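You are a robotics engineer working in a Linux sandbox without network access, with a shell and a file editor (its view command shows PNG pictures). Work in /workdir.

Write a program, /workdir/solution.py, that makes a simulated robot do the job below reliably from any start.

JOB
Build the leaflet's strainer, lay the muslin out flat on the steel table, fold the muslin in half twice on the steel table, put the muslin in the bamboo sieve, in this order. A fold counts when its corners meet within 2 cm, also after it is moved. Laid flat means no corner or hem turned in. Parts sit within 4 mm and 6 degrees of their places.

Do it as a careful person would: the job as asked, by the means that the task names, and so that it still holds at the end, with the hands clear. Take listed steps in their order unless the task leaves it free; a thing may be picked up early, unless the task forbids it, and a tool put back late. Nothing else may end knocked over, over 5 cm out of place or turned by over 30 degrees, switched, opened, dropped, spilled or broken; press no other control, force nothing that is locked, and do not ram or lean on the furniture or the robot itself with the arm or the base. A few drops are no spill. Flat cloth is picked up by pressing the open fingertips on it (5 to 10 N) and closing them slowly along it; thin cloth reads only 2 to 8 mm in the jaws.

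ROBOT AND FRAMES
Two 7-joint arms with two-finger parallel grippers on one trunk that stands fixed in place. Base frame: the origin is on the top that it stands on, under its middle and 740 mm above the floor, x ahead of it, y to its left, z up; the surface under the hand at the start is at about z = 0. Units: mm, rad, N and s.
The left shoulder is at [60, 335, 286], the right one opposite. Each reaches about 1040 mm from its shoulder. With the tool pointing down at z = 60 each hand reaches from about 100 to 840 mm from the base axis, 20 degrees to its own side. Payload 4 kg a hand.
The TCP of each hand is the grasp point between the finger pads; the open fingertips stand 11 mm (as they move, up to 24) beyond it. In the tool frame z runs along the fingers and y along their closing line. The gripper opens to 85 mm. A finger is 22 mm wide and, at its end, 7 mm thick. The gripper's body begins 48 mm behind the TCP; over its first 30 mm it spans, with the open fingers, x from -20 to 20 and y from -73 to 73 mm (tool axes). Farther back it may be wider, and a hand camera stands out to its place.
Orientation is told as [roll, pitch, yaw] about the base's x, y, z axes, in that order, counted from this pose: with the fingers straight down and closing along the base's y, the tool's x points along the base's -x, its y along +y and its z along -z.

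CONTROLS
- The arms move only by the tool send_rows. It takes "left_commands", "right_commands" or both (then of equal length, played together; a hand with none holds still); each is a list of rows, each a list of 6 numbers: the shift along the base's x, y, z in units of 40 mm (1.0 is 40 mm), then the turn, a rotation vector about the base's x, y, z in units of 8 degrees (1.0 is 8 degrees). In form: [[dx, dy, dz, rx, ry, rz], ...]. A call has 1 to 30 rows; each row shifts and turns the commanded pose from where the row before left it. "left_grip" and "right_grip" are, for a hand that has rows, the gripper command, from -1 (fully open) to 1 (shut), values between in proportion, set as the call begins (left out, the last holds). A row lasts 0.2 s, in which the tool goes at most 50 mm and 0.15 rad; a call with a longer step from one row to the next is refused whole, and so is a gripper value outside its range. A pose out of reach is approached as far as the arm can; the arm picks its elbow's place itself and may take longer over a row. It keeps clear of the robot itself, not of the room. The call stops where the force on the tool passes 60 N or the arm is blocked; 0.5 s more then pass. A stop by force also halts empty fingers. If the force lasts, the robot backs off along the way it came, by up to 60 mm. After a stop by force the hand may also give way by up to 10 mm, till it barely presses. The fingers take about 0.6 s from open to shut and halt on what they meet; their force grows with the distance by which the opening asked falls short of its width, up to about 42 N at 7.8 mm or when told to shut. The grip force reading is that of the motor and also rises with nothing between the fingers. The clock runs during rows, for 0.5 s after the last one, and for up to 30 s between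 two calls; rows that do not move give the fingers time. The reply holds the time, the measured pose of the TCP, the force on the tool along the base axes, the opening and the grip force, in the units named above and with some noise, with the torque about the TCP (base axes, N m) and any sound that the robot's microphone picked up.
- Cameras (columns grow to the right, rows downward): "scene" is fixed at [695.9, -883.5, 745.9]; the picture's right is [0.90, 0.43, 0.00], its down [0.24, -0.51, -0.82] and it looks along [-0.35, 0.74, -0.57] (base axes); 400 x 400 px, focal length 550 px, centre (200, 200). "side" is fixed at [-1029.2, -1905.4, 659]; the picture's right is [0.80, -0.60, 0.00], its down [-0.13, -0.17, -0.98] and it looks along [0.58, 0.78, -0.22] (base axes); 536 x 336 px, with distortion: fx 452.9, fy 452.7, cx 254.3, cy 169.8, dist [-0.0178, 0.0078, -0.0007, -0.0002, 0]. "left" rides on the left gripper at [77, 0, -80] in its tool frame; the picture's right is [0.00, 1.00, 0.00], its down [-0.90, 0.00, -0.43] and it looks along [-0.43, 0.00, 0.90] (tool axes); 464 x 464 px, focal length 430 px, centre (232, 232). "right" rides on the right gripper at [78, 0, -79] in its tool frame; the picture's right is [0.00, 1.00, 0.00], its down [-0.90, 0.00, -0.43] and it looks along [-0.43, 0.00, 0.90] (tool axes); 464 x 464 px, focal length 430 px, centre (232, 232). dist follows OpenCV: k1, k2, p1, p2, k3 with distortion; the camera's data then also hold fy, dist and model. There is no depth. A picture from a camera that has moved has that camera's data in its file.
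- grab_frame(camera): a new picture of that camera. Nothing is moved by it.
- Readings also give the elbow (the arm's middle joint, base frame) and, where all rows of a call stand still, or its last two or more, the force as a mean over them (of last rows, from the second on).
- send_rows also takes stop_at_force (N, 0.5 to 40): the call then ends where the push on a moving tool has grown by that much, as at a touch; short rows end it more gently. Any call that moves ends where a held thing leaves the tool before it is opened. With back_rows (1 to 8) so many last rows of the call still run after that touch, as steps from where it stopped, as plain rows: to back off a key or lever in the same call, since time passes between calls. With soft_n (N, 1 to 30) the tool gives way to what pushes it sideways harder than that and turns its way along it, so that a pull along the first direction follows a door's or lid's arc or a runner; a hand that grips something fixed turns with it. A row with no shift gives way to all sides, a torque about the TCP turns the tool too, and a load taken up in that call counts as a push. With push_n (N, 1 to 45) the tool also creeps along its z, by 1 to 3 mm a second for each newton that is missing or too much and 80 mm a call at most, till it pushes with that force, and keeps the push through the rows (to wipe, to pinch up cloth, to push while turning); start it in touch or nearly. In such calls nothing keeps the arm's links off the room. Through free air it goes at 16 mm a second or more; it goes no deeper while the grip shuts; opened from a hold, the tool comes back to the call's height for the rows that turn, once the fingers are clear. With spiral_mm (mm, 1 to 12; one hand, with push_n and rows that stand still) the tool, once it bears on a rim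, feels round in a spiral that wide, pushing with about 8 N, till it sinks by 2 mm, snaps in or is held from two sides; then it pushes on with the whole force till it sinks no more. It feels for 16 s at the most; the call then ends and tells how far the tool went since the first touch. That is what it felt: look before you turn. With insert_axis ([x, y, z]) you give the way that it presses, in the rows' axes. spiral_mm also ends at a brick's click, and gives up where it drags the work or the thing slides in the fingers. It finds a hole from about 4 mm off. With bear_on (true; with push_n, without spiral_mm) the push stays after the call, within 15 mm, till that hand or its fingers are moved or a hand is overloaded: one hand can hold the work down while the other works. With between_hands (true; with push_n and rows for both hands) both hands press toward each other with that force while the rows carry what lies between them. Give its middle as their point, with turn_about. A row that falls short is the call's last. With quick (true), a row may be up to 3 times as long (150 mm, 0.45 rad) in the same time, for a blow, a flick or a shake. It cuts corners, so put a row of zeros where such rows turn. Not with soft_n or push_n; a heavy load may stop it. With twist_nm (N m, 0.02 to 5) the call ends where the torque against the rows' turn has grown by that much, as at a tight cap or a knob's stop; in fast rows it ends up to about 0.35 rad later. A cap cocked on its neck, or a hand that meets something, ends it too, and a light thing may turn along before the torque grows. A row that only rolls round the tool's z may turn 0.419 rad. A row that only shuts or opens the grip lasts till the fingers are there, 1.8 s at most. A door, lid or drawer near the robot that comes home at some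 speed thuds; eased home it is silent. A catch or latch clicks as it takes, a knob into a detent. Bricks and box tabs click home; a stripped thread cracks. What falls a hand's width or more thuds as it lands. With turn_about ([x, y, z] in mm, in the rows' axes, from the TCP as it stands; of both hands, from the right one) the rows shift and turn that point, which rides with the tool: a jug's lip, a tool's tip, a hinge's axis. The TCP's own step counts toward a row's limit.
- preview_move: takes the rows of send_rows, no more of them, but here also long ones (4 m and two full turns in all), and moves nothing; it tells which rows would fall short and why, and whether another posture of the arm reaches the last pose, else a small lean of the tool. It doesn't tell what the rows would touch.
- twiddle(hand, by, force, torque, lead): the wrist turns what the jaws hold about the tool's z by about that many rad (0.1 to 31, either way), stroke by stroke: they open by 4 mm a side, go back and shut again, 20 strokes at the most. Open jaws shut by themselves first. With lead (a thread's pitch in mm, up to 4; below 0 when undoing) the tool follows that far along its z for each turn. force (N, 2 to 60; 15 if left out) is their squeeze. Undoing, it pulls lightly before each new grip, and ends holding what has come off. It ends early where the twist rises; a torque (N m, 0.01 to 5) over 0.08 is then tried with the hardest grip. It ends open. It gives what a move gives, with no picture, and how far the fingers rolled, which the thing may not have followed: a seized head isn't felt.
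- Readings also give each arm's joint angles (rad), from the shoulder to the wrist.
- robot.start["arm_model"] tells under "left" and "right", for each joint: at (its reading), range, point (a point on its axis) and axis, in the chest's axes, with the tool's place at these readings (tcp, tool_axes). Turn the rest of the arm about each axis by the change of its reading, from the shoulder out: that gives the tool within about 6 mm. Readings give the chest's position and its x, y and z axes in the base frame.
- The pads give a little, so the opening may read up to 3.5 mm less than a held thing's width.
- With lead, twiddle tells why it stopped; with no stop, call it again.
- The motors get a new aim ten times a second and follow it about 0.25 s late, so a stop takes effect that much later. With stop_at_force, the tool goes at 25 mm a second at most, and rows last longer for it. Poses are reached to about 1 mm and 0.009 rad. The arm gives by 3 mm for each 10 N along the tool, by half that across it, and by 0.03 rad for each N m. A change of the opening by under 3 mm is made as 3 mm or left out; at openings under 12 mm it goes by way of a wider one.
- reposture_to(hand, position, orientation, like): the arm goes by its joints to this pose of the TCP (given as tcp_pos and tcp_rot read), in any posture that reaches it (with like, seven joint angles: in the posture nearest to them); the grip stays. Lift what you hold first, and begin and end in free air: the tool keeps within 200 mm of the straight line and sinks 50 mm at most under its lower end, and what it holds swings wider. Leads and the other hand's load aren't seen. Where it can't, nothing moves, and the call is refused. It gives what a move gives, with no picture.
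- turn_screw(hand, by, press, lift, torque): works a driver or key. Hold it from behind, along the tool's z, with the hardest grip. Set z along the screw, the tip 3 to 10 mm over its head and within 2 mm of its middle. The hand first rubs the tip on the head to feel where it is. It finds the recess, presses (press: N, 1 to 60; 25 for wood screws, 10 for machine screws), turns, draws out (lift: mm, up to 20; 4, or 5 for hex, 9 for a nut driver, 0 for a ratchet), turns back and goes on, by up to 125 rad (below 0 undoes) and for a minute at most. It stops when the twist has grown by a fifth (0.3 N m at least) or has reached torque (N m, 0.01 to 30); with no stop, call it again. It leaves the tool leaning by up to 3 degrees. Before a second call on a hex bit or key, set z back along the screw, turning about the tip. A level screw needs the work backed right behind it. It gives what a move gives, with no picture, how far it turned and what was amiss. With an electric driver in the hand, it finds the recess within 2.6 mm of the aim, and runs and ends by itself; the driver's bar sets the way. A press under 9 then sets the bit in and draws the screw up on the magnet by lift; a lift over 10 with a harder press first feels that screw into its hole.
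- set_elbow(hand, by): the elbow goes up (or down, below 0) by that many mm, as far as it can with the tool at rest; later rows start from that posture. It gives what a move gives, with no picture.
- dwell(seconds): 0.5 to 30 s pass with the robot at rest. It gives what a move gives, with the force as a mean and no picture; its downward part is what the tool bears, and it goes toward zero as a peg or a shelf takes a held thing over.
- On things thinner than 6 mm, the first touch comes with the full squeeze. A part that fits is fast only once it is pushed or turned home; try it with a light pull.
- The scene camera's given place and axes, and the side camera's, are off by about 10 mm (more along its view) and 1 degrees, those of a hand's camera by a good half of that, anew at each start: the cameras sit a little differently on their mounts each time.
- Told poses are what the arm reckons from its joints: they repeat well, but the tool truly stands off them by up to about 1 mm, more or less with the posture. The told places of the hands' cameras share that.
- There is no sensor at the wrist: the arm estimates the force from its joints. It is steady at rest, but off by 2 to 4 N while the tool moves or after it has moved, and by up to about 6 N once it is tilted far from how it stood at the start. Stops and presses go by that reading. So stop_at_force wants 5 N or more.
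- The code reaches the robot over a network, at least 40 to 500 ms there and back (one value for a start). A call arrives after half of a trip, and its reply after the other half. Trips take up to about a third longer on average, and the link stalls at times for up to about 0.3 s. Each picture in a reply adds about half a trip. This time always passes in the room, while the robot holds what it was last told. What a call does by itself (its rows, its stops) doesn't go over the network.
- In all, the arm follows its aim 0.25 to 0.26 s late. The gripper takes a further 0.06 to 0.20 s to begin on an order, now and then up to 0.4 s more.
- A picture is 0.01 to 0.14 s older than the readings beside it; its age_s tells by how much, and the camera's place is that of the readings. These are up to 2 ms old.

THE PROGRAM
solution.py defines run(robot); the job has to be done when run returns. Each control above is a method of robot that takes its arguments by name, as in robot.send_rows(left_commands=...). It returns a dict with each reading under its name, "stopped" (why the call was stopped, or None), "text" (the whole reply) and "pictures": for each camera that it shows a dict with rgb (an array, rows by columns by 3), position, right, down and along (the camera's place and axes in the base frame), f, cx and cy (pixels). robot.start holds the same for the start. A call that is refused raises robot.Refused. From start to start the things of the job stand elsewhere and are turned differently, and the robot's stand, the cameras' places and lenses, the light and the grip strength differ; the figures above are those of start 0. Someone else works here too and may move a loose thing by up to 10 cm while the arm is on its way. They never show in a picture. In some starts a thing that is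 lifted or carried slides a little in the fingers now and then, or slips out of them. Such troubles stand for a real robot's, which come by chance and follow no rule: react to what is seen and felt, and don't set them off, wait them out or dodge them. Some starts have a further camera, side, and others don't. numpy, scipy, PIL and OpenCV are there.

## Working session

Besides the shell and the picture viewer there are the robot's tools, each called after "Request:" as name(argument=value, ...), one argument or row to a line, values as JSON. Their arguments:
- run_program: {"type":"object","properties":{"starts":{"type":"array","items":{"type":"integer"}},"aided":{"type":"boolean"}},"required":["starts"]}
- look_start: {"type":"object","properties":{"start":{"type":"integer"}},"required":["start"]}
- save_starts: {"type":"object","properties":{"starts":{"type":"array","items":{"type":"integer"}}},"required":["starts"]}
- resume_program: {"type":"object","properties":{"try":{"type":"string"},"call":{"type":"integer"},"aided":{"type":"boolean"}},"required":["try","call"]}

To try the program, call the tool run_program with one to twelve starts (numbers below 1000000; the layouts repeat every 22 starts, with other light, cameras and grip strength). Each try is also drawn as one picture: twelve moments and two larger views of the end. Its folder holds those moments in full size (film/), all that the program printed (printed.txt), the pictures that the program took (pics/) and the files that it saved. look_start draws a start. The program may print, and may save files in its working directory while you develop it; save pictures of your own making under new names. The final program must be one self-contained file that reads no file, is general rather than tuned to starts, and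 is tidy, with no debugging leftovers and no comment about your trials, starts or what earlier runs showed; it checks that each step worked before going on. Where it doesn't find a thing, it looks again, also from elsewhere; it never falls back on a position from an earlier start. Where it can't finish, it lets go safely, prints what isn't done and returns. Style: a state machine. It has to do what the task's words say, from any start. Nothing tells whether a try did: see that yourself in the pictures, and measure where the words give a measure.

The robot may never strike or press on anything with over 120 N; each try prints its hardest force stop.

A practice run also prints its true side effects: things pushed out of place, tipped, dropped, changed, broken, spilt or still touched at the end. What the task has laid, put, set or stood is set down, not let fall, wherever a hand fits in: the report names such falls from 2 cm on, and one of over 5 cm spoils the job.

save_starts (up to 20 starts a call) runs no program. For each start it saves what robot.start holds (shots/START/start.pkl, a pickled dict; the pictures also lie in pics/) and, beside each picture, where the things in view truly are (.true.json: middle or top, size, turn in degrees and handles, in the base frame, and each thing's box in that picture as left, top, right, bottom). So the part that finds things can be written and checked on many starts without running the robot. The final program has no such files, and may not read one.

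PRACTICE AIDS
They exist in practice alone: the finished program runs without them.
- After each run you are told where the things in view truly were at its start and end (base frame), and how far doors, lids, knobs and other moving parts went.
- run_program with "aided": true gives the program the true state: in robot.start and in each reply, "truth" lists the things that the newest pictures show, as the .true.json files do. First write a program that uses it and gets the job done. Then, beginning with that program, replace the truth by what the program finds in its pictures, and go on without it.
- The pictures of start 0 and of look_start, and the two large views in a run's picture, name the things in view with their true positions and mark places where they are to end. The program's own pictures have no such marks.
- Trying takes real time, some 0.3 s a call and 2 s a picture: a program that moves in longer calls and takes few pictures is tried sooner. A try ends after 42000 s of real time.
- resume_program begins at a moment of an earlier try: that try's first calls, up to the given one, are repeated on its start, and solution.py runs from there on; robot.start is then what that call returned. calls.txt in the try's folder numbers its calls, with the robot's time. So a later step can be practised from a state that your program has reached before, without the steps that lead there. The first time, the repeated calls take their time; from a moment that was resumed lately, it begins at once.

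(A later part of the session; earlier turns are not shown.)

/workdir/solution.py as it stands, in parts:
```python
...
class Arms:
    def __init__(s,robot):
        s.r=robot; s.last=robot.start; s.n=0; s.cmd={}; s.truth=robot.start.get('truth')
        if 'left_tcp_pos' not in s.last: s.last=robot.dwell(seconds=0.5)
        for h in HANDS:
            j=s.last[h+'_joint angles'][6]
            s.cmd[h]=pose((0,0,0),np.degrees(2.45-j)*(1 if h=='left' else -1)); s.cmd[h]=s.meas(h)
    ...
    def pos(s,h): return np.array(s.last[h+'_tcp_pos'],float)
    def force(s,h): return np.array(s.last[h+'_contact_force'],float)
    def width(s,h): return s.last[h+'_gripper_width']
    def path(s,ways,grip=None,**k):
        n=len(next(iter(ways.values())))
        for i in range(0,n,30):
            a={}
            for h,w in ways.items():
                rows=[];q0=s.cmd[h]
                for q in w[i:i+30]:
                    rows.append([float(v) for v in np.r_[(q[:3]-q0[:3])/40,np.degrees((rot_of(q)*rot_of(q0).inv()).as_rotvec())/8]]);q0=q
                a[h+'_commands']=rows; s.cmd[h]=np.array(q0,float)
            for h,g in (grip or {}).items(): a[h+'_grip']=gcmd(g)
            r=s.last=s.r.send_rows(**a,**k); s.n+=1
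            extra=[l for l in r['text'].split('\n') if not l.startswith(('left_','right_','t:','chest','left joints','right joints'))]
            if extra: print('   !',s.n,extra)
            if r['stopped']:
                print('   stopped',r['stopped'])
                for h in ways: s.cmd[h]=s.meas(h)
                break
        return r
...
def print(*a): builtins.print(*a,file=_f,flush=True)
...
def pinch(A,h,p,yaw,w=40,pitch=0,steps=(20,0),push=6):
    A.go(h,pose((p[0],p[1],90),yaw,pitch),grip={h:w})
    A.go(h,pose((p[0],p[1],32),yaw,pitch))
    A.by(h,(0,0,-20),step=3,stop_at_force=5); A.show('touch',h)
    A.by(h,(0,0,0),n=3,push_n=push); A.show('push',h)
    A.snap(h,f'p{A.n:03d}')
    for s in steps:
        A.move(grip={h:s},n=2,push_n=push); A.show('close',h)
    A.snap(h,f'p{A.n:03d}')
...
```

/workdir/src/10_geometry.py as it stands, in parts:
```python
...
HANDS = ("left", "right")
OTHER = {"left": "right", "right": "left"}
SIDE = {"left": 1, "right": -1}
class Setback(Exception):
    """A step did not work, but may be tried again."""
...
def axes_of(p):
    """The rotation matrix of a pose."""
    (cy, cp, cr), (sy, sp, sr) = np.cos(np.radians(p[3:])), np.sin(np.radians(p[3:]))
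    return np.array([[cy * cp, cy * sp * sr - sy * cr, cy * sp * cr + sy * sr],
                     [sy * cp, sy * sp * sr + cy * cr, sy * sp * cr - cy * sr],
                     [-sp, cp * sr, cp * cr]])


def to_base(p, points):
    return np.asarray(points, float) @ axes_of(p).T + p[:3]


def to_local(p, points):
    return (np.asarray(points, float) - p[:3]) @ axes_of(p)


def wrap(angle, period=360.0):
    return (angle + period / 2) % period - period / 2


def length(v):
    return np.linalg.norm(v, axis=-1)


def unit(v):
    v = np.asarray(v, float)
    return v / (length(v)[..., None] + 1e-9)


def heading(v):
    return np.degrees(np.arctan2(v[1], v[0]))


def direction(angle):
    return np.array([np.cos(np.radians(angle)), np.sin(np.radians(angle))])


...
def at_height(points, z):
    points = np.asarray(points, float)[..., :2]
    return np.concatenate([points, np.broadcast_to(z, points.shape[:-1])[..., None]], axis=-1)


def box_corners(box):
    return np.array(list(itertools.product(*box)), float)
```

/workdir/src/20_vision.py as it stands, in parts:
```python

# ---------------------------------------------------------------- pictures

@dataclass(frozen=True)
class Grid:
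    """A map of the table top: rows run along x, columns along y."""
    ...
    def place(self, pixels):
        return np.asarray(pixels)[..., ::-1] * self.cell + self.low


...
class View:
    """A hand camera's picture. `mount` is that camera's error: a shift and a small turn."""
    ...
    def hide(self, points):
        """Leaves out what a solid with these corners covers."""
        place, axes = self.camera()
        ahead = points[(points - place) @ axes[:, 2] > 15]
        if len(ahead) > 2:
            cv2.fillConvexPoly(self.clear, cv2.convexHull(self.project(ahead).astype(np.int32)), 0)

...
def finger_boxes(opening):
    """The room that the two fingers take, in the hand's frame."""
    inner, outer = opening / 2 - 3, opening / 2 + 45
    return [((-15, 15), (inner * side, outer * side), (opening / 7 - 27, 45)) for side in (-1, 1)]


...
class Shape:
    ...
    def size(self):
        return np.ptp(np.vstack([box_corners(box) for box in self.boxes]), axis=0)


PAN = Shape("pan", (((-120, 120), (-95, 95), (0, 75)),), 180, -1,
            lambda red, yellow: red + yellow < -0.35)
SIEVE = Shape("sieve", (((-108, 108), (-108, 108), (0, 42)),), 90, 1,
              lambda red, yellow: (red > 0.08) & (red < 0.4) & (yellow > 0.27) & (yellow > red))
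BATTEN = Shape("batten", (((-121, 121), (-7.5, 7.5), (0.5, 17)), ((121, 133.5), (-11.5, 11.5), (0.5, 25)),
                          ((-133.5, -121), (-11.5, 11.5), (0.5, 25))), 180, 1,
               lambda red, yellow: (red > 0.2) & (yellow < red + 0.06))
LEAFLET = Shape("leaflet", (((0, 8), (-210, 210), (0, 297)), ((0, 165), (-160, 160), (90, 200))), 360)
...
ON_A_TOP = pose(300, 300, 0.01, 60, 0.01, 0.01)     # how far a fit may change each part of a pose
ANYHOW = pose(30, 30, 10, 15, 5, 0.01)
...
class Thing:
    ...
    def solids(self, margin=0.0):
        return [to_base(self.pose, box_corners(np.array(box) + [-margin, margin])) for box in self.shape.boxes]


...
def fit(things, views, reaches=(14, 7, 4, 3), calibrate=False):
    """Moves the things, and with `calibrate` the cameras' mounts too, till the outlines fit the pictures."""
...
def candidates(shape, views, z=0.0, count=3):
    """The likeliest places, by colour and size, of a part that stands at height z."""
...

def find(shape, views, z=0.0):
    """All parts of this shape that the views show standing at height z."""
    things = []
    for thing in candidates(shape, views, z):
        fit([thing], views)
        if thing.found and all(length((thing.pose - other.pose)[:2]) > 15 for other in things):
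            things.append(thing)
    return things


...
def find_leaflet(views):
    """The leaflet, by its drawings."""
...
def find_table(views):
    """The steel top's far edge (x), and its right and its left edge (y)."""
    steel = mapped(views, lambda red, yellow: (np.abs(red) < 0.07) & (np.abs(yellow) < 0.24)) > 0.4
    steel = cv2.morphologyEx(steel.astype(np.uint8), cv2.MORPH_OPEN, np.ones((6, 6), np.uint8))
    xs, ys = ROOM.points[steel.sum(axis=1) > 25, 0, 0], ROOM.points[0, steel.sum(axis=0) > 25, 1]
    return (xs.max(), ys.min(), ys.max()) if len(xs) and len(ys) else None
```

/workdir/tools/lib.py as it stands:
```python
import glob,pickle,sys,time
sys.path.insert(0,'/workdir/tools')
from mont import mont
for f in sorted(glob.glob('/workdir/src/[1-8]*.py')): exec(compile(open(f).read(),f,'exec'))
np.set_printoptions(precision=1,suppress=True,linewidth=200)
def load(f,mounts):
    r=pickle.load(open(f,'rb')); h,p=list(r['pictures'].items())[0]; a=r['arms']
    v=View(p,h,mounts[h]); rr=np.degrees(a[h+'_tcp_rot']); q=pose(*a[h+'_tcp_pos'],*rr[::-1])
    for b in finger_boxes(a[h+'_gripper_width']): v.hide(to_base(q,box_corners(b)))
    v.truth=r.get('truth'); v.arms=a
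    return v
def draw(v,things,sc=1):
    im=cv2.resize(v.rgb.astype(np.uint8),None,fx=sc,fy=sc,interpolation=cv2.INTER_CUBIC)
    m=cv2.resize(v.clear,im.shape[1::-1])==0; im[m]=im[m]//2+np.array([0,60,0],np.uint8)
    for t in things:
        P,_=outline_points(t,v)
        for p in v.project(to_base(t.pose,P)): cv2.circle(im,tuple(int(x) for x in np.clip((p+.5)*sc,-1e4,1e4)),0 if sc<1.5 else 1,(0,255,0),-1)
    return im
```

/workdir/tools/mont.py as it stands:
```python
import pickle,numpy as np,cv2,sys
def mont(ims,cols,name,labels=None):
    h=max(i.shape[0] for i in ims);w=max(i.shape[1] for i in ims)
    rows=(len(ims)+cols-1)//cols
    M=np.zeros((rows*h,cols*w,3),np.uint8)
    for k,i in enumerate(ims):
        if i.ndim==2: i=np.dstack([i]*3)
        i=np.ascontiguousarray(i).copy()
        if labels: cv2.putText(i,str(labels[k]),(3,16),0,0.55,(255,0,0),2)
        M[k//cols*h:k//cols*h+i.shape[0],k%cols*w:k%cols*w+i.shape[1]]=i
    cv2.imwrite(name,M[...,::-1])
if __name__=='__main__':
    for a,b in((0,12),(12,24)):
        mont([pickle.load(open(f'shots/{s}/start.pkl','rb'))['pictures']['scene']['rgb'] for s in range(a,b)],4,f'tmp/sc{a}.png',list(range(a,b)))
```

```bash
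cd /workdir && cat >> src/10_geometry.py <<'E'


def between(a, b, count):
    """So many evenly spaced poses after a, up to b."""
    return a + np.outer(np.arange(1, count + 1) / count, b - a)
E
cat > src/40_motion.py <<'E'


# ---------------------------------------------------------------- room and reach

SHOULDER = {hand: np.array([60.0, 335.0 * SIDE[hand], 286.0]) for hand in HANDS}
UPPER_ARM, FOREARM, HAND_LENGTH = 421, 314, 310
WIDE_OPEN = 85
PARKED = {"left": pose(340, 440, 330, 120), "right": pose(340, -440, 330, 240)}


def hand_balls(p, opening):
    """Balls (x, y, z, radius) that fill a hand, its camera and its wrist."""
    finger = opening / 2
    balls = [(-78, 0, 100, 20), (45, 0, 105, 24), (0, 0, 125, 40), (0, 0, 175, 38), (0, 0, 225, 38),
             (0, 0, 275, 48), (0, 0, 310, 55)]
    for side in (-1, 1):
        balls += [(-55, 28 * side, 155, 26), (0, 48 * side, 72, 22), (0, (finger + 18) * side, 32, 17),
                  (0, (finger + 2) * side, -6, 10)]
    balls = np.array(balls, float)
    return np.column_stack([to_base(p, balls[:, :3]), balls[:, 3]])


def gap(balls, others):
    return (length(balls[:, None, :3] - others[:, :3]) - balls[:, None, 3] - others[:, 3]).min()


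def wrist_of(hand, p):
    """Where the wrist is, from the shoulder."""
    return to_base(p, [0, 0, HAND_LENGTH]) - SHOULDER[hand]


def unwound(hand, p):
    """The pose with its yaw counted within the one turn that the wrist can make."""
    bearing = heading(wrist_of(hand, p))
    return pose(*p[:3], bearing + (p[3] - bearing) % 360, *p[4:])


def strain(hand, p):
    """0 where the arm takes this pose with ease, 1 or more at its limits."""
    wrist = wrist_of(hand, p)
    reach, out = length(wrist), length(wrist[:2])
    bend = np.clip((FOREARM ** 2 + reach ** 2 - UPPER_ARM ** 2) / (2 * FOREARM * reach), -1, 1)
    slope = np.arctan2(wrist[2], out) - np.arccos(bend)
    forearm = np.append(unit(wrist[:2]) * np.cos(slope), np.sin(slope))
    kink = np.degrees(np.arccos(np.clip(-forearm @ axes_of(p)[:, 2], -1, 1)))
    twist = abs(p[3] - heading(wrist) - 180)
    return max(0.0, (300 - reach) / 45, (reach - 680) / 42, (240 - out) / 80, (kink - 95) / 20,
               (twist - 140) / 30, (abs(heading(wrist)) - 80) / 30)


class Room:
    """What the hands have to keep clear of."""

    POSTS = ((0, 0, 62, 120), (0, 0, 35, 800), (60, 330, 50, 340), (60, -330, 50, 340))  # x, y, radius, height

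    def __init__(self):
        self.wall, self.right_edge, self.left_edge = np.inf, -np.inf, np.inf
        self.things = []

    def distances(self, points, ignore=()):
        """From each point to the nearest obstacle other than the table top."""
        nearest = self.wall - points[:, 0]
        for x, y, radius, height in self.POSTS:
            nearest = np.minimum(nearest, np.maximum(length(points[:, :2] - [x, y]) - radius, points[:, 2] - height))
        for thing in self.things:
            if not any(thing is other for other in ignore):
                local = to_local(thing.pose, points)
                for low, high in np.transpose(thing.shape.boxes, (0, 2, 1)):
                    beyond = np.maximum(low - local, local - high)
                    nearest = np.minimum(nearest, length(np.maximum(beyond, 0)) + np.minimum(beyond.max(axis=1), 0))
        return nearest

    def clearance(self, balls, ignore=()):
        return (self.distances(balls[:, :3], ignore) - balls[:, 3]).min()


def eye_pose(target, distance, yaw, tilt=0.0):
    """The hand's pose in which its camera looks at the target, so far tilted from straight down."""
    p = pose(yaw=yaw, pitch=25.5 - tilt)
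    p[:3] = to_base(pose(*target, yaw, -tilt), [0, 0, distance]) - axes_of(p) @ [-77, 0, 80]
    return p


# ---------------------------------------------------------------- the arms

class Slipped(Setback):
    """What a hand held has left it."""


class Arms:
    def __init__(self, robot, room):
        self.robot, self.room = robot, room
        self.readings = robot.start
        self.mounts = {hand: pose() for hand in HANDS}
        self.last_yaw = {hand: 180.0 for hand in HANDS}

    def pose(self, hand):
        roll, pitch, yaw = np.degrees(self.readings[hand + "_tcp_rot"])
        yaw = self.last_yaw[hand] + wrap(yaw - self.last_yaw[hand])
        return pose(*self.readings[hand + "_tcp_pos"], yaw, pitch, roll)

    def opening(self, hand):
        return self.readings[hand + "_gripper_width"]

    def force(self, hand):
        return np.array(self.readings[hand + "_contact_force"], float)

    def balls(self, hand):
        return hand_balls(self.pose(hand), self.opening(hand))

    def play(self, paths, grips=None, **options):
        """Takes the hands through their poses, one a row. Tells whether a touch ended it early."""
        rows = {}
        for hand, path in paths.items():
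            path = np.vstack([self.pose(hand), path])
            turns = Rotation.from_matrix([axes_of(b) @ axes_of(a).T for a, b in zip(path, path[1:])])
            rows[hand] = np.hstack([np.diff(path[:, :3], axis=0) / 40, turns.as_rotvec(degrees=True) / 8])
        options.update({hand + "_grip": 1 - 2 * opening / WIDE_OPEN for hand, opening in (grips or {}).items()})
        for first in range(0, max(map(len, rows.values())), 30):
            commands = {hand + "_commands": rows[hand][first:first + 30].tolist() for hand in rows}
            self.readings = self.robot.send_rows(**commands, **options)
            self.last_yaw.update({hand: path[first:first + 30][-1][3] for hand, path in paths.items()})
            stopped = self.readings["stopped"]
            if stopped:
                self.last_yaw.update({hand: unwound(hand, self.pose(hand))[3] for hand in paths})
                if "left the tool" in stopped:
                    raise Slipped(stopped)
                if "stop_at_force" not in options:
                    raise Setback(stopped)
                return True
        return False

    def move(self, routes, step=45.0, grips=None, rest=1, **options):
        """Moves each hand in straight lines through its pose or poses, `step` mm a row."""
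        routes = {hand: np.vstack([self.pose(hand), route]) for hand, route in routes.items()}
        paths = {hand: [] for hand in routes}
        for k in range(1, max(map(len, routes.values()))):
            legs = {hand: route[[min(k - 1, len(route) - 1), min(k, len(route) - 1)]] for hand, route in routes.items()}
            count = max(max(length((b - a)[:3]) / step, length((b - a)[3:]) / 7.5) for a, b in legs.values())
            for hand, (a, b) in legs.items():
                paths[hand].extend(between(a, b, int(count) + 1))
        return self.play({hand: path + path[-1:] * rest for hand, path in paths.items()}, grips, **options)

    def shift(self, hands, by, **options):
        return self.move({hand: self.pose(hand) + pose(*by) for hand in hands}, **options)

    def grip(self, hands, opening, **options):
        self.shift(hands, (0, 0, 0), grips={hand: opening for hand in hands}, **{"rest": 0, **options})

    def route(self, hand, start, goal, load=None, ignore=()):
        """The shortest of some simple routes that keeps the hand, and the balls of its load, clear."""
        other = self.balls(OTHER[hand])

        def trouble(p):
            balls = hand_balls(p, self.opening(hand))
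            if load is not None:
                balls = np.vstack([balls, np.column_stack([to_base(p, load[:, :3]), load[:, 3]])])
            return np.array([15 - self.room.clearance(balls, ignore), 15 - gap(balls, other),
                             30 * (strain(hand, p) - 0.9)])

        allowed = np.maximum(np.maximum(trouble(start), trouble(goal)), 0) + 1
        routes = [[goal]]
        for rise, back, part in itertools.product((0, 70, 150), (0, 70, -70, 140), (0.5, 0, 1)):
            up, over, middle = start.copy(), goal.copy(), (start + goal) / 2 - pose(back)
            up[2] = over[2] = middle[2] = max(start[2], goal[2]) + rise
            middle[3:] = (start + part * (goal - start))[3:]
            routes.append([up, middle, over, goal])
        excesses = []
        for route in routes:
            poses = np.vstack([between(a, b, int(length(b - a) / 20) + 1) for a, b in zip([start] + route, route)])
            excesses.append(max((trouble(p) - allowed).max() for p in poses))
            if excesses[-1] <= 0:
                return route
        if min(excesses) > 8:
            raise Setback(f"no clear way for the {hand} hand")
        return routes[np.argmin(excesses)]

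    def travel(self, goals, opening=None):
        """Takes empty hands through free air."""
        grips = None if opening is None else {hand: opening for hand in goals}
        self.move({hand: self.route(hand, self.pose(hand), goal) for hand, goal in goals.items()}, grips=grips, rest=2)
        self.check_arrival(goals)

    def check_arrival(self, goals):
        for hand, goal in goals.items():
            if length(self.pose(hand) - goal) > 8:
                raise Setback(f"the {hand} hand fell short of its place")

    def reposture(self, hand, p):
        """Goes to a pose in free air, with the elbow up and the wrist unwound."""
        bearing = heading(wrist_of(hand, p))
        like = [-SIDE[hand] * np.radians(bearing), 0.2, 0, 1.6, 0, 1.3, -SIDE[hand] * np.radians(p[3] - bearing - 180)]
        self.readings = self.robot.reposture_to(hand=hand, position=p[:3].tolist(), like=[float(v) for v in like],
                                                orientation=np.radians(wrap(p[:2:-1])).tolist())
        self.last_yaw[hand] = p[3]

    def park(self, *hands):
        away = {hand: PARKED[hand] for hand in hands if length(self.pose(hand) - PARKED[hand]) > 8}
        if away:
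            self.move({hand: self.route(hand, self.pose(hand), goal) for hand, goal in away.items()})
        for hand in away:
            if abs(self.readings[hand + "_joint angles"][2]) > 0.9 or length(self.pose(hand) - PARKED[hand]) > 8:
                self.reposture(hand, PARKED[hand])

    def easiest(self, hand, poses, opening=WIDE_OPEN):
        """Of poses that serve alike, the one to take."""
        here, other = self.pose(hand), self.balls(OTHER[hand])

        def cost(p):
            balls = hand_balls(p, opening)
            tight = max(0, 25 - self.room.clearance(balls), 50 - gap(balls, other))
            return 3 * strain(hand, p) ** 2 + tight / 10 + abs(p[3] - here[3]) / 300

        return min((unwound(hand, p) for p in poses), key=cost)

    def look(self, hand):
        view = View(self.robot.grab_frame(camera=hand)["pictures"][hand], hand, self.mounts[hand])
        for box in finger_boxes(self.opening(hand)):
            view.hide(to_base(self.pose(hand), box_corners(box)))
        for *centre, radius in self.balls(OTHER[hand]):
            view.hide(centre + box_corners([(-radius, radius)] * 3) @ view.told_axes.T)
        return view

    def look_at(self, hand, target, distance, yaws=range(0, 360, 30), tilt=0.0):
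        self.travel({hand: self.easiest(hand, [eye_pose(target, distance, yaw, tilt) for yaw in yaws])}, WIDE_OPEN)
        return self.look(hand)
E
cat > src/50_strainer.py <<'E'


# ---------------------------------------------------------------- the strainer

# Where the leaflet puts the parts, in the pan's frame.
SEATS = {BATTEN: (pose(0, -55, 66), pose(0, 55, 66)), SIEVE: (pose(0, 0, 83),)}
GRIPPED_WIDTH = {BATTEN: (12, 18), SIEVE: (4.5, 11)}
PART_OPENING = 32
# Places that the cameras look down on, left and right together; the later ones only if something is missing.
LOOKOUTS = (((470, 270, 120), (400, -300, 240)), ((250, 300, 90), (330, -40, 270)))
MORE_LOOKOUTS = (((540, 330, 210), (220, -300, 180)), ((300, 150, 180), (520, -380, 180)))


def placed(frame, local):
    """A pose given in a thing's frame, in the base frame. The thing is taken to lie level."""
    return pose(*to_base(frame, local[:3]), frame[3] + local[3], *local[4:])


def holds_of(shape):
    """The ways to grip a part, as the hand's pose in its frame."""
    for flip, pitch in itertools.product((0, 180), (0, 10, -10, 20, -20, 28, -28)):
        tips = 24 * np.cos(np.radians(pitch)) + 11 * abs(np.sin(np.radians(pitch)))
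        if shape is BATTEN:
            yield from (pose(x, 0, tips + 3, flip, pitch) for x in (0, 20, -20, 40, -40))
        else:
            yield from (pose(*103.5 * direction(wall), tips + 11, wall + 90 + flip, pitch) for wall in range(0, 360, 90))


def balls_of(thing, holder):
    """Balls along a part's lower edges, in the frame of the hand that holds it."""
    x, y, _ = thing.shape.size / 2 - 8
    points = [(a, b, 12) for a in np.linspace(-x, x, 7) for b in np.linspace(-y, y, int(y / 30) + 2)]
    return np.column_stack([to_local(holder, to_base(thing.pose, points)), np.full(len(points), 12)])


class Strainer:
    """Finds the pan, the battens and the sieve, and puts them together."""

    def __init__(self, arms, room):
        self.arms, self.room = arms, room
        self.pan = self.leaflet = None
        self.parts = {BATTEN: [], SIEVE: []}

    def sweep(self, lookouts):
        views = []
        for pair in lookouts:
            self.arms.travel({hand: eye_pose((x, y, 0), 540, yaw) for hand, (x, y, yaw) in zip(HANDS, pair)}, WIDE_OPEN)
            views += [self.arms.look(hand) for hand in HANDS]
        return views

    def survey(self):
        """Learns how the cameras sit, from the pan and the sieve, and where the leaflet and the table's edges are."""
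        for hand, (x, y, yaw) in zip(HANDS, LOOKOUTS[0]):
            self.arms.mounts[hand][:] = 0
            self.arms.reposture(hand, eye_pose((x, y, 0), 540, yaw))
        views = self.sweep(LOOKOUTS + MORE_LOOKOUTS[:1])
        marks = candidates(SIEVE, views, count=1) + candidates(PAN, views, count=1)
        if len(marks) < 2:
            raise Setback("the pan or the sieve is not in view")
        for yaw, distance in ((90, 340), (180, 440), (270, 340)):
            self.arms.travel({hand: eye_pose(at_height(mark.pose, mark.shape.size[2]), distance, turn)
                              for hand, mark, turn in zip(HANDS, marks, (360 - yaw, yaw))})
            views += [self.arms.look(hand) for hand in HANDS]
        fit(marks, views, (26, 20, 14, 7, 4, 3), calibrate=True)
        if min(mark.match for mark in marks) < 0.7:
            raise Setback("the pictures of the pan and the sieve do not agree")
        self.pan = marks[1]
        self.leaflet = find_leaflet(views) or find_leaflet(views + self.sweep(MORE_LOOKOUTS))
        if self.leaflet is None:
            raise Setback("the leaflet is not in view")
        for view in views:
            view.hide(self.leaflet.solids(8)[0])
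        table = find_table(views)
        if table is None:
            raise Setback("the steel table is not in view")
        self.room.wall, self.room.right_edge, self.room.left_edge = table
        self.room.things = [self.leaflet, self.pan]

    def inspect_pan(self):
        """Measures the pan and whatever lies on it."""
        self.arms.park("left")
        top = at_height(self.pan.pose, 75)
        views = [self.arms.look_at("right", top, 360, [self.pan.pose[3] + 90, self.pan.pose[3] + 270]),
                 self.arms.look_at("right", top, 360, [270], tilt=35)]
        pan = Thing(PAN, self.pan.pose.copy())
        fit([pan], views)
        if pan.match < 0.3 or length(pan.pose - self.pan.pose) > 12:
            self.pan = (candidates(PAN, views + self.sweep(LOOKOUTS), count=1) or [pan])[0]
            raise Setback("the pan is not where it was")
        self.pan = pan
        for shape in (SIEVE, BATTEN):
            found = find(shape, views, SEATS[shape][0][2], ANYHOW)
            self.parts[shape] = [part for part in found if part.pose[2] > 40 and length((part.pose - pan.pose)[:2]) < 110]
            if self.parts[SIEVE]:
                break
        self.update_room()

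    def find_loose_parts(self):
        """Looks over the table for the parts that are not on the pan."""
        views, loose = [], {}
        for lookouts in (LOOKOUTS, MORE_LOOKOUTS):
            for view in self.sweep(lookouts):
                for solid in (self.leaflet.solids(8)[0], self.pan.solids(18)[0]):
                    view.hide(solid)
                views.append(view)
            loose = {shape: find(shape, views)[:len(seats) - len(self.parts[shape])] for shape, seats in SEATS.items()}
            if all(len(self.parts[shape] + loose[shape]) == len(seats) for shape, seats in SEATS.items()):
                break
        for shape in SEATS:
            self.parts[shape] += loose[shape]
        self.update_room()

    def update_room(self):
        self.room.things = [self.leaflet, self.pan] + self.parts[BATTEN] + self.parts[SIEVE]

    def sits(self, part, seat):
        off = part.pose - placed(self.pan.pose, seat)
        return length(off[:2]) < 3 and abs(off[2]) < 3.5 and abs(wrap(off[3], part.shape.period)) < 3

    def free_seats(self, shape):
        return [seat for seat in SEATS[shape] if not any(self.sits(part, seat) for part in self.parts[shape])]

    def plan(self, part, seat, hands=HANDS):
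        """The easiest way to bring the part to its seat: the cost, the hand, its hold and the seat, turned to suit."""
        def cost(hand, p, ignore):
            tight = max(0, 8 - self.room.clearance(hand_balls(p, PART_OPENING), ignore))
            return max(strain(hand, p), strain(hand, p + pose(z=max(40, 140 - p[2])))) ** 3 + tight / 8

        plans = []
        for hand, hold in itertools.product(hands, holds_of(part.shape)):
            pick = unwound(hand, placed(part.pose, hold))
            awkward = cost(hand, pick, [part]) + abs(hold[4]) / 200 + abs(hold[0]) / 150 * (part.shape is BATTEN)
            for turn in np.arange(0, 360, part.shape.period):
                turned = seat + pose(yaw=turn)
                put = unwound(hand, placed(placed(self.pan.pose, turned), hold))
                plans.append((awkward + cost(hand, put, [part, self.pan] + self.parts[BATTEN]) + abs(put[3] - pick[3]) / 900,
                              hand, hold, turned))
        return min(plans, key=lambda plan: plan[0])

    def add(self, shape):
        """Puts one more part of this shape in its place."""
        self.find_loose_parts()
        seats = self.free_seats(shape)
        parts = [part for part in self.parts[shape] if not any(self.sits(part, seat) for seat in SEATS[shape])]
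        if not parts:
            raise Setback(f"no loose {shape.name} is in view")
        pairings = [[(part, self.plan(part, seat)) for part, seat in zip(parts, order)] for order in itertools.permutations(seats)]
        pairing = min(pairings, key=lambda pairs: sum(plan[0] for _, plan in pairs))
        part, (_, hand, hold, seat) = min(pairing, key=lambda pair: pair[0].pose[0] - 10 * pair[0].pose[2])
        self.arms.park(OTHER[hand])
        grasp = self.pick(hand, part, hold)
        try:
            self.seat(hand, part, hold, seat)
        except Slipped:
            raise
        except Setback:
            self.put_back(hand, part, grasp)
            raise

    def pick(self, hand, part, hold):
        arms, yaw = self.arms, part.pose[3]
        fit([part], [arms.look_at(hand, part.pose[:3], 330, [yaw + 90, yaw + 270])])
        grasp = unwound(hand, placed(part.pose, hold))
        arms.travel({hand: grasp + pose(z=75)}, PART_OPENING)
        close_up = Thing(part.shape, part.pose.copy(), pose(4, 4, 0.01, 2, 0.01, 0.01))
        fit([close_up], [arms.look(hand)], (12, 6, 4))
        if not part.found or close_up.match < 0.45 or length(close_up.pose - part.pose) > 3:
            raise Setback(f"the {part.shape.name} is not where it was")
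        arms.move({hand: grasp + pose(z=40)}, rest=0)
        if arms.move({hand: grasp}, step=5, stop_at_force=12):
            raise Setback(f"the fingers met something above the {part.shape.name}")
        arms.grip([hand], 0, rest=1)
        self.check_grip(hand, part)
        return arms.pose(hand)

    def check_grip(self, hand, part):
        low, high = GRIPPED_WIDTH[part.shape]
        if not low < self.arms.opening(hand) < high:
            raise Slipped(f"the {part.shape.name} is not between the fingers")

    def carry(self, hand, part, grasp, goal):
        arms = self.arms
        up = arms.pose(hand)
        up[2] = max(goal[2], up[2] + 30)
        route = arms.route(hand, up, goal, balls_of(part, grasp), [part])
        arms.move({hand: [up] + route}, step=35, rest=2)
        self.check_grip(hand, part)
        arms.check_arrival({hand: goal})

    def seat(self, hand, part, hold, seat):
        arms, grasp = self.arms, self.arms.pose(hand)
        in_hand = to_local(grasp, part.pose[:3])
        self.carry(hand, part, grasp, unwound(hand, placed(placed(self.pan.pose, seat), hold)) + pose(z=55))
        watcher = OTHER[hand]
        for above in (25, 25, 25):
            here = arms.pose(hand)
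            held = Thing(part.shape, pose(*to_base(here, in_hand), here[3] - hold[3]), pose(8, 8, 2, 2, 2, 0.5))
            view = arms.look_at(watcher, held.pose[:3], 380, [180 + 90 * SIDE[watcher]], tilt=42)
            pan = Thing(PAN, self.pan.pose.copy())
            fit([held, pan], [view], (20, 10, 5, 3))
            note('held', held.pose, held.seen, held.match, 'expected', to_base(here, in_hand), 'pan', pan.pose, pan.match)
            if pan.match < 0.3 or held.match < 0.4:
                raise Setback(f"the pan or the {part.shape.name} is not where it was")
            off = placed(pan.pose, seat) - held.pose
            arms.move({hand: here + pose(off[0], off[1], off[2] + above, wrap(off[3], 90))})
            break
        arms.park(watcher)
        goal = here + pose(*off[:3], wrap(off[3], 90))
        note('lower', goal)
        touched = arms.move({hand: [goal + pose(z=15), goal - pose(z=2)]}, step=3, stop_at_force=9)
        note('touched', touched, arms.pose(hand) - goal, arms.force(hand))
        self.let_go(hand)

    def put_back(self, hand, part, grasp):
        self.arms.park(OTHER[hand])
        self.carry(hand, part, grasp, grasp + pose(z=110))
        self.arms.move({hand: grasp + pose(z=20)})
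        self.arms.move({hand: grasp}, step=4, stop_at_force=9)
        self.let_go(hand)

    def let_go(self, hand):
        self.arms.grip([hand], PART_OPENING, rest=1)
        self.arms.shift([hand], (0, 0, 70), step=25)
E
python3 - <<'E'
s=open('/workdir/src/20_vision.py').read()
s=s.replace('''def find(shape, views, z=0.0):''','''def find(shape, views, z=0.0, play=ON_A_TOP):''').replace('''    for thing in candidates(shape, views, z):
        fit(''','''    for thing in candidates(shape, views, z):
        thing.play = play
        fit(''').replace('@dataclass\nclass Thing','@dataclass(eq=False)\nclass Thing')
open('/workdir/src/20_vision.py','w').write(s)
s=open('/workdir/src/40_motion.py').read()
s=s.replace("if not any(thing is other for other in ignore):","if thing not in ignore:")
open('/workdir/src/40_motion.py','w').write(s)
E
cat > src/shim.py <<'E'

# ---- practice shim
import pickle, time, builtins, traceback, sys
np.set_printoptions(precision=1,suppress=True,linewidth=250)
_f=open('log.txt','w'); _T0=time.time()
class Spy:
    n=0; t=0; truth={}
    def __init__(s,r):
        s.r=r; s.Refused=r.Refused; s.start=r.start
        if 'left_tcp_pos' not in s.start: s.start=r.dwell(seconds=0.5)
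        s.last=s.start
    def __getattr__(s,name):
        def call(**k):
            r=getattr(s.r,name)(**k); Spy.n+=1
            if r.get('truth'): Spy.truth=r['truth']
            if name=='grab_frame':
                fr=sys._getframe(1).f_locals.get('self')
                pickle.dump(dict(r,arms={a:b for a,b in s.last.items() if a!='pictures'},mounts=getattr(fr,'mounts',None)),open(f'p{Spy.n:03d}.pkl','wb'))
            elif 'left_tcp_pos' in r:
                s.last=r; Spy.t=r['t']
                extra=[l for l in r['text'].split('\n') if not l.startswith(('left_','right_','t:','chest','left joints','right joints')) and 'as much as was asked' not in l]
                if extra or name!='send_rows': note('   !',name,str(extra)[:260])
            return r
        return call
def note(*a): builtins.print(f'[{Spy.n} t{Spy.t:.0f} r{time.time()-_T0:.0f}]',*[round(float(x),2) if isinstance(x,(float,np.floating)) else str(x).replace('\n','') for x in a],file=_f,flush=True)
def true(name):
    return [(t['centre'],t['yaw'],t['tilt']) if name!='muslin' else (np.array(t['own_corners'],int).tolist(),t['top_z'],t['lies_open']) for t in Spy.truth if name in t['name'] and 'centre' in t]
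E
cat > src/x_build.py <<'E'
def build(robot):
    room=Room(); arms=Arms(robot,room); S=Strainer(arms,room)
    S.survey(); note('survey',arms.mounts,S.leaflet.pose,room.wall,room.right_edge,room.left_edge)
    for it in range(9):
        try:
            S.inspect_pan(); note('pan',S.pan.pose,S.pan.match,[(p.pose,round(p.match,2)) for k in SEATS for p in S.parts[k]],true('pan'),true('sieve'))
            if not S.free_seats(SIEVE): break
            S.add(BATTEN if S.free_seats(BATTEN) and not S.parts[SIEVE] else SIEVE)
        except Setback as e:
            note('SETBACK',e); print('setback',e)
            for h in HANDS:
                if arms.pose(h)[2]<200: S.let_go(h)
    pickle.dump(dict(mounts=arms.mounts,leaflet=S.leaflet.pose,pan=S.pan.pose,sieve=S.parts[SIEVE][0].pose,table=(room.wall,room.right_edge,room.left_edge)),open('state.pk','wb'))
    arms.park(*HANDS); note('BUILT')
    return room,arms,S
E
cat > tools/mk.sh <<'E'
#!/bin/bash
cd /workdir; cat src/[1-7]*.py src/shim.py "$@" > solution.py; python3 -c "import solution"
E
chmod +x tools/mk.sh; printf 'def run(robot):\n    build(Spy(robot))\n' > tmp/r.py
sed -i "s/'pan', pan.pose, pan.match)/'pan', pan.pose, pan.match, true('sieve'))/; s/note('lower', goal)/note('lower', hand, hold, goal, true('sieve'))/" src/50_strainer.py
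tools/mk.sh src/x_build.py tmp/r.py
cat > tools/t_plan.py <<'E'
exec(open('/workdir/tools/lib.py').read())
for s in range(22):
    T=[t for t in pickle.load(open(f'shots/{s}/start.pkl','rb')).get('truth',[])]
    if not T:
        import json
        for f in glob.glob(f'shots/{s}/pics/*.true.json'):
            j=json.load(open(f)); T+=j if isinstance(j,list) else j['things']
    U={}
    for t in T:
        if 'centre' in t: U[(t['name'],tuple(t['centre']))]=t
    g=lambda n:[t for k,t in U.items() if k[0]==n]
    room=Room(); S=Strainer(None,room)
    th=lambda sh,t:Thing(sh,pose(*t['centre'][:2],0,t['yaw']))
    S.pan=th(PAN,g('blue syrup pan')[0]); L=g('strainer leaflet')[0]; y=L['yaw']+90
    S.leaflet=Thing(LEAFLET,pose(*(np.array(L['centre'][:2])-96.5*direction(y)),0,y,26)); room.wall=S.pan.pose[0]+390
    S.parts={BATTEN:[th(BATTEN,t) for t in g('sieve batten')],SIEVE:[th(SIEVE,t) for t in g('bamboo sieve')]}; S.update_room()
    t0=time.time()
    P=min([[(p,S.plan(p,q)) for p,q in zip(S.parts[BATTEN],o)] for o in itertools.permutations(SEATS[BATTEN])],key=lambda x:sum(a[1][0] for a in x))
    P+=[(p,S.plan(p,SEATS[SIEVE][0])) for p in S.parts[SIEVE]]
    print(s,S.pan.pose[:2],'leaf',S.leaflet.pose[[0,1,3]].round(),' | '.join('%s %.2f %s %s'%(p.pose[[0,1,3]].astype(int),c[0],c[1][0],c[2][[0,3,4]].astype(int)) for p,c in P))
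E
python3 tools/t_plan.py
```

```text
0 [ 340. -370.] leaf [ 516. -167.   -5.] [520 203 -94] 0.16 r [  0 180 -10] | [ 342  234 -103] 0.09 r [0 0 0] | [162 147   3] 0.00 r [103 270   0]
1 [ 290. -270.] leaf [449. -32.  -3.] [402 360 -88] 1.02 l [  0 180  10] | [502 361 -74] 0.19 l [  0 180  20] | [261 332   0] 0.05 l [103  90  10]
2 [ 340. -370.] leaf [ 499. -170.   -5.] [411 173 -99] 0.09 r [0 0 0] | [571 226 -63] 0.18 l [  0 180  20] | [206 151 -90] 0.00 r [103 270   0]
3 [ 340. -370.] leaf [ 494. -124.    1.] [441 201 -97] 0.09 r [0 0 0] | [594 263 -97] 0.20 l [ 0  0 20] | [253 229  81] 0.01 r [  0 540   0]
4 [ 340. -320.] leaf [ 495. -135.    2.] [460 294 -87] 0.20 r [  0 180 -20] | [596 264 -66] 0.07 l [  0 180   0] | [284 243 165] 0.02 r [-103  450    0]
5 [ 340. -320.] leaf [ 480. -127.   -1.] [433 271 -93] 0.18 r [  0 180 -10] | [ 573  263 -107] 0.08 l [  0 180   0] | [277 225   8] 0.01 r [  0 540   0]
6 [ 340. -320.] leaf [ 516. -140.    2.] [459 272 -90] 0.20 r [  0 180 -20] | [621 278 -93] 0.10 l [0 0 0] | [248 204   9] 0.01 r [  0 540   0]
7 [ 340. -320.] leaf [497. -92.  -1.] [473 302 -90] 0.21 r [  0 180 -20] | [592 279  89] 0.10 l [0 0 0] | [295 264 170] 0.01 r [  0 360   0]
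8 [ 340. -320.] leaf [ 512. -113.   -5.] [455 307 -90] 0.20 r [  0 180 -20] | [605 271 -72] 0.08 l [  0 180   0] | [269 246  28] 0.03 r [  0 540   0]
9 [ 340. -370.] leaf [ 524. -109.   -3.] [466 250 -90] 0.16 r [  0 180 -10] | [602 236 137] 0.16 l [ 0  0 20] | [284 208  72] 0.02 r [  0 540   0]
10 [ 340. -320.] leaf [ 504. -130.    7.] [448 312 -98] 0.30 r [  0 180 -20] | [594 312 -66] 0.07 l [  0 180   0] | [244 220  95] 0.01 r [  0 540   0]
11 [ 340. -320.] leaf [ 509. -157.   -2.] [460 290 -88] 0.78 l [  0 180  10] | [575 210 -91] 0.22 r [  0 180 -20] | [311 260   3] 0.00 r [  0 540   0]
12 [ 340. -320.] leaf [ 506. -174.   -1.] [495 222 -89] 0.15 r [  0 180 -10] | [629 295 -80] 0.09 l [  0 180   0] | [ 269  219 -100] 0.01 r [  0 360   0]
13 [ 340. -320.] leaf [ 511. -149.   -6.] [451 262 -89] 0.16 r [  0 180 -10] | [556 225 -65] 0.07 l [  0 180   0] | [273 264  12] 0.01 r [  0 540   0]
14 [ 340. -320.] leaf [ 494. -176.   -1.] [ 436  286 -112] 0.84 r [-20   0  10] | [594 298  58] 0.06 l [0 0 0] | [229 214 -89] 0.00 r [103 270   0]
15 [ 340. -370.] leaf [ 512. -188.    0.] [442 260 -86] 0.31 r [ 20 180 -10] | [590 158 -50] 0.16 l [  0 180  20] | [269 189  75] 0.02 r [  0 540   0]
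16 [ 340. -320.] leaf [ 517. -189.   -3.] [442 219 -84] 0.12 r [  0 180   0] | [590 238 -44] 0.05 l [  0 180   0] | [245 278   6] 0.01 r [  0 540   0]
17 [ 340. -320.] leaf [ 498. -176.    4.] [459 315 -89] 0.10 l [  0 180   0] | [530 196  91] 0.16 r [  0   0 -10] | [251 209 -94] 0.00 r [  0 360   0]
18 [ 340. -370.] leaf [ 503. -161.   -4.] [399 202 -76] 0.08 r [  0 180   0] | [537 227 -94] 0.20 l [ 0  0 20] | [209 152   5] 0.01 r [  0 180   0]
19 [ 340. -320.] leaf [ 491. -146.    3.] [437 232 -98] 0.21 r [0 0 0] | [ 608  234 -107] 0.08 l [0 0 0] | [ 257  243 -105] 0.02 r [  0 360   0]
20 [ 290. -370.] leaf [ 442. -117.    3.] [379 173 -89] 0.15 r [  0 180 -10] | [ 500  260 -119] 0.14 l [ 0  0 10] | [156 148  91] 0.00 r [-103  450    0]
21 [ 340. -320.] leaf [ 523. -101.    2.] [ 617  275 -107] 0.08 l [  0 180   0] | [465 232 -97] 0.19 r [  0 180 -10] | [263 221  10] 0.01 r [  0 540   0]
```

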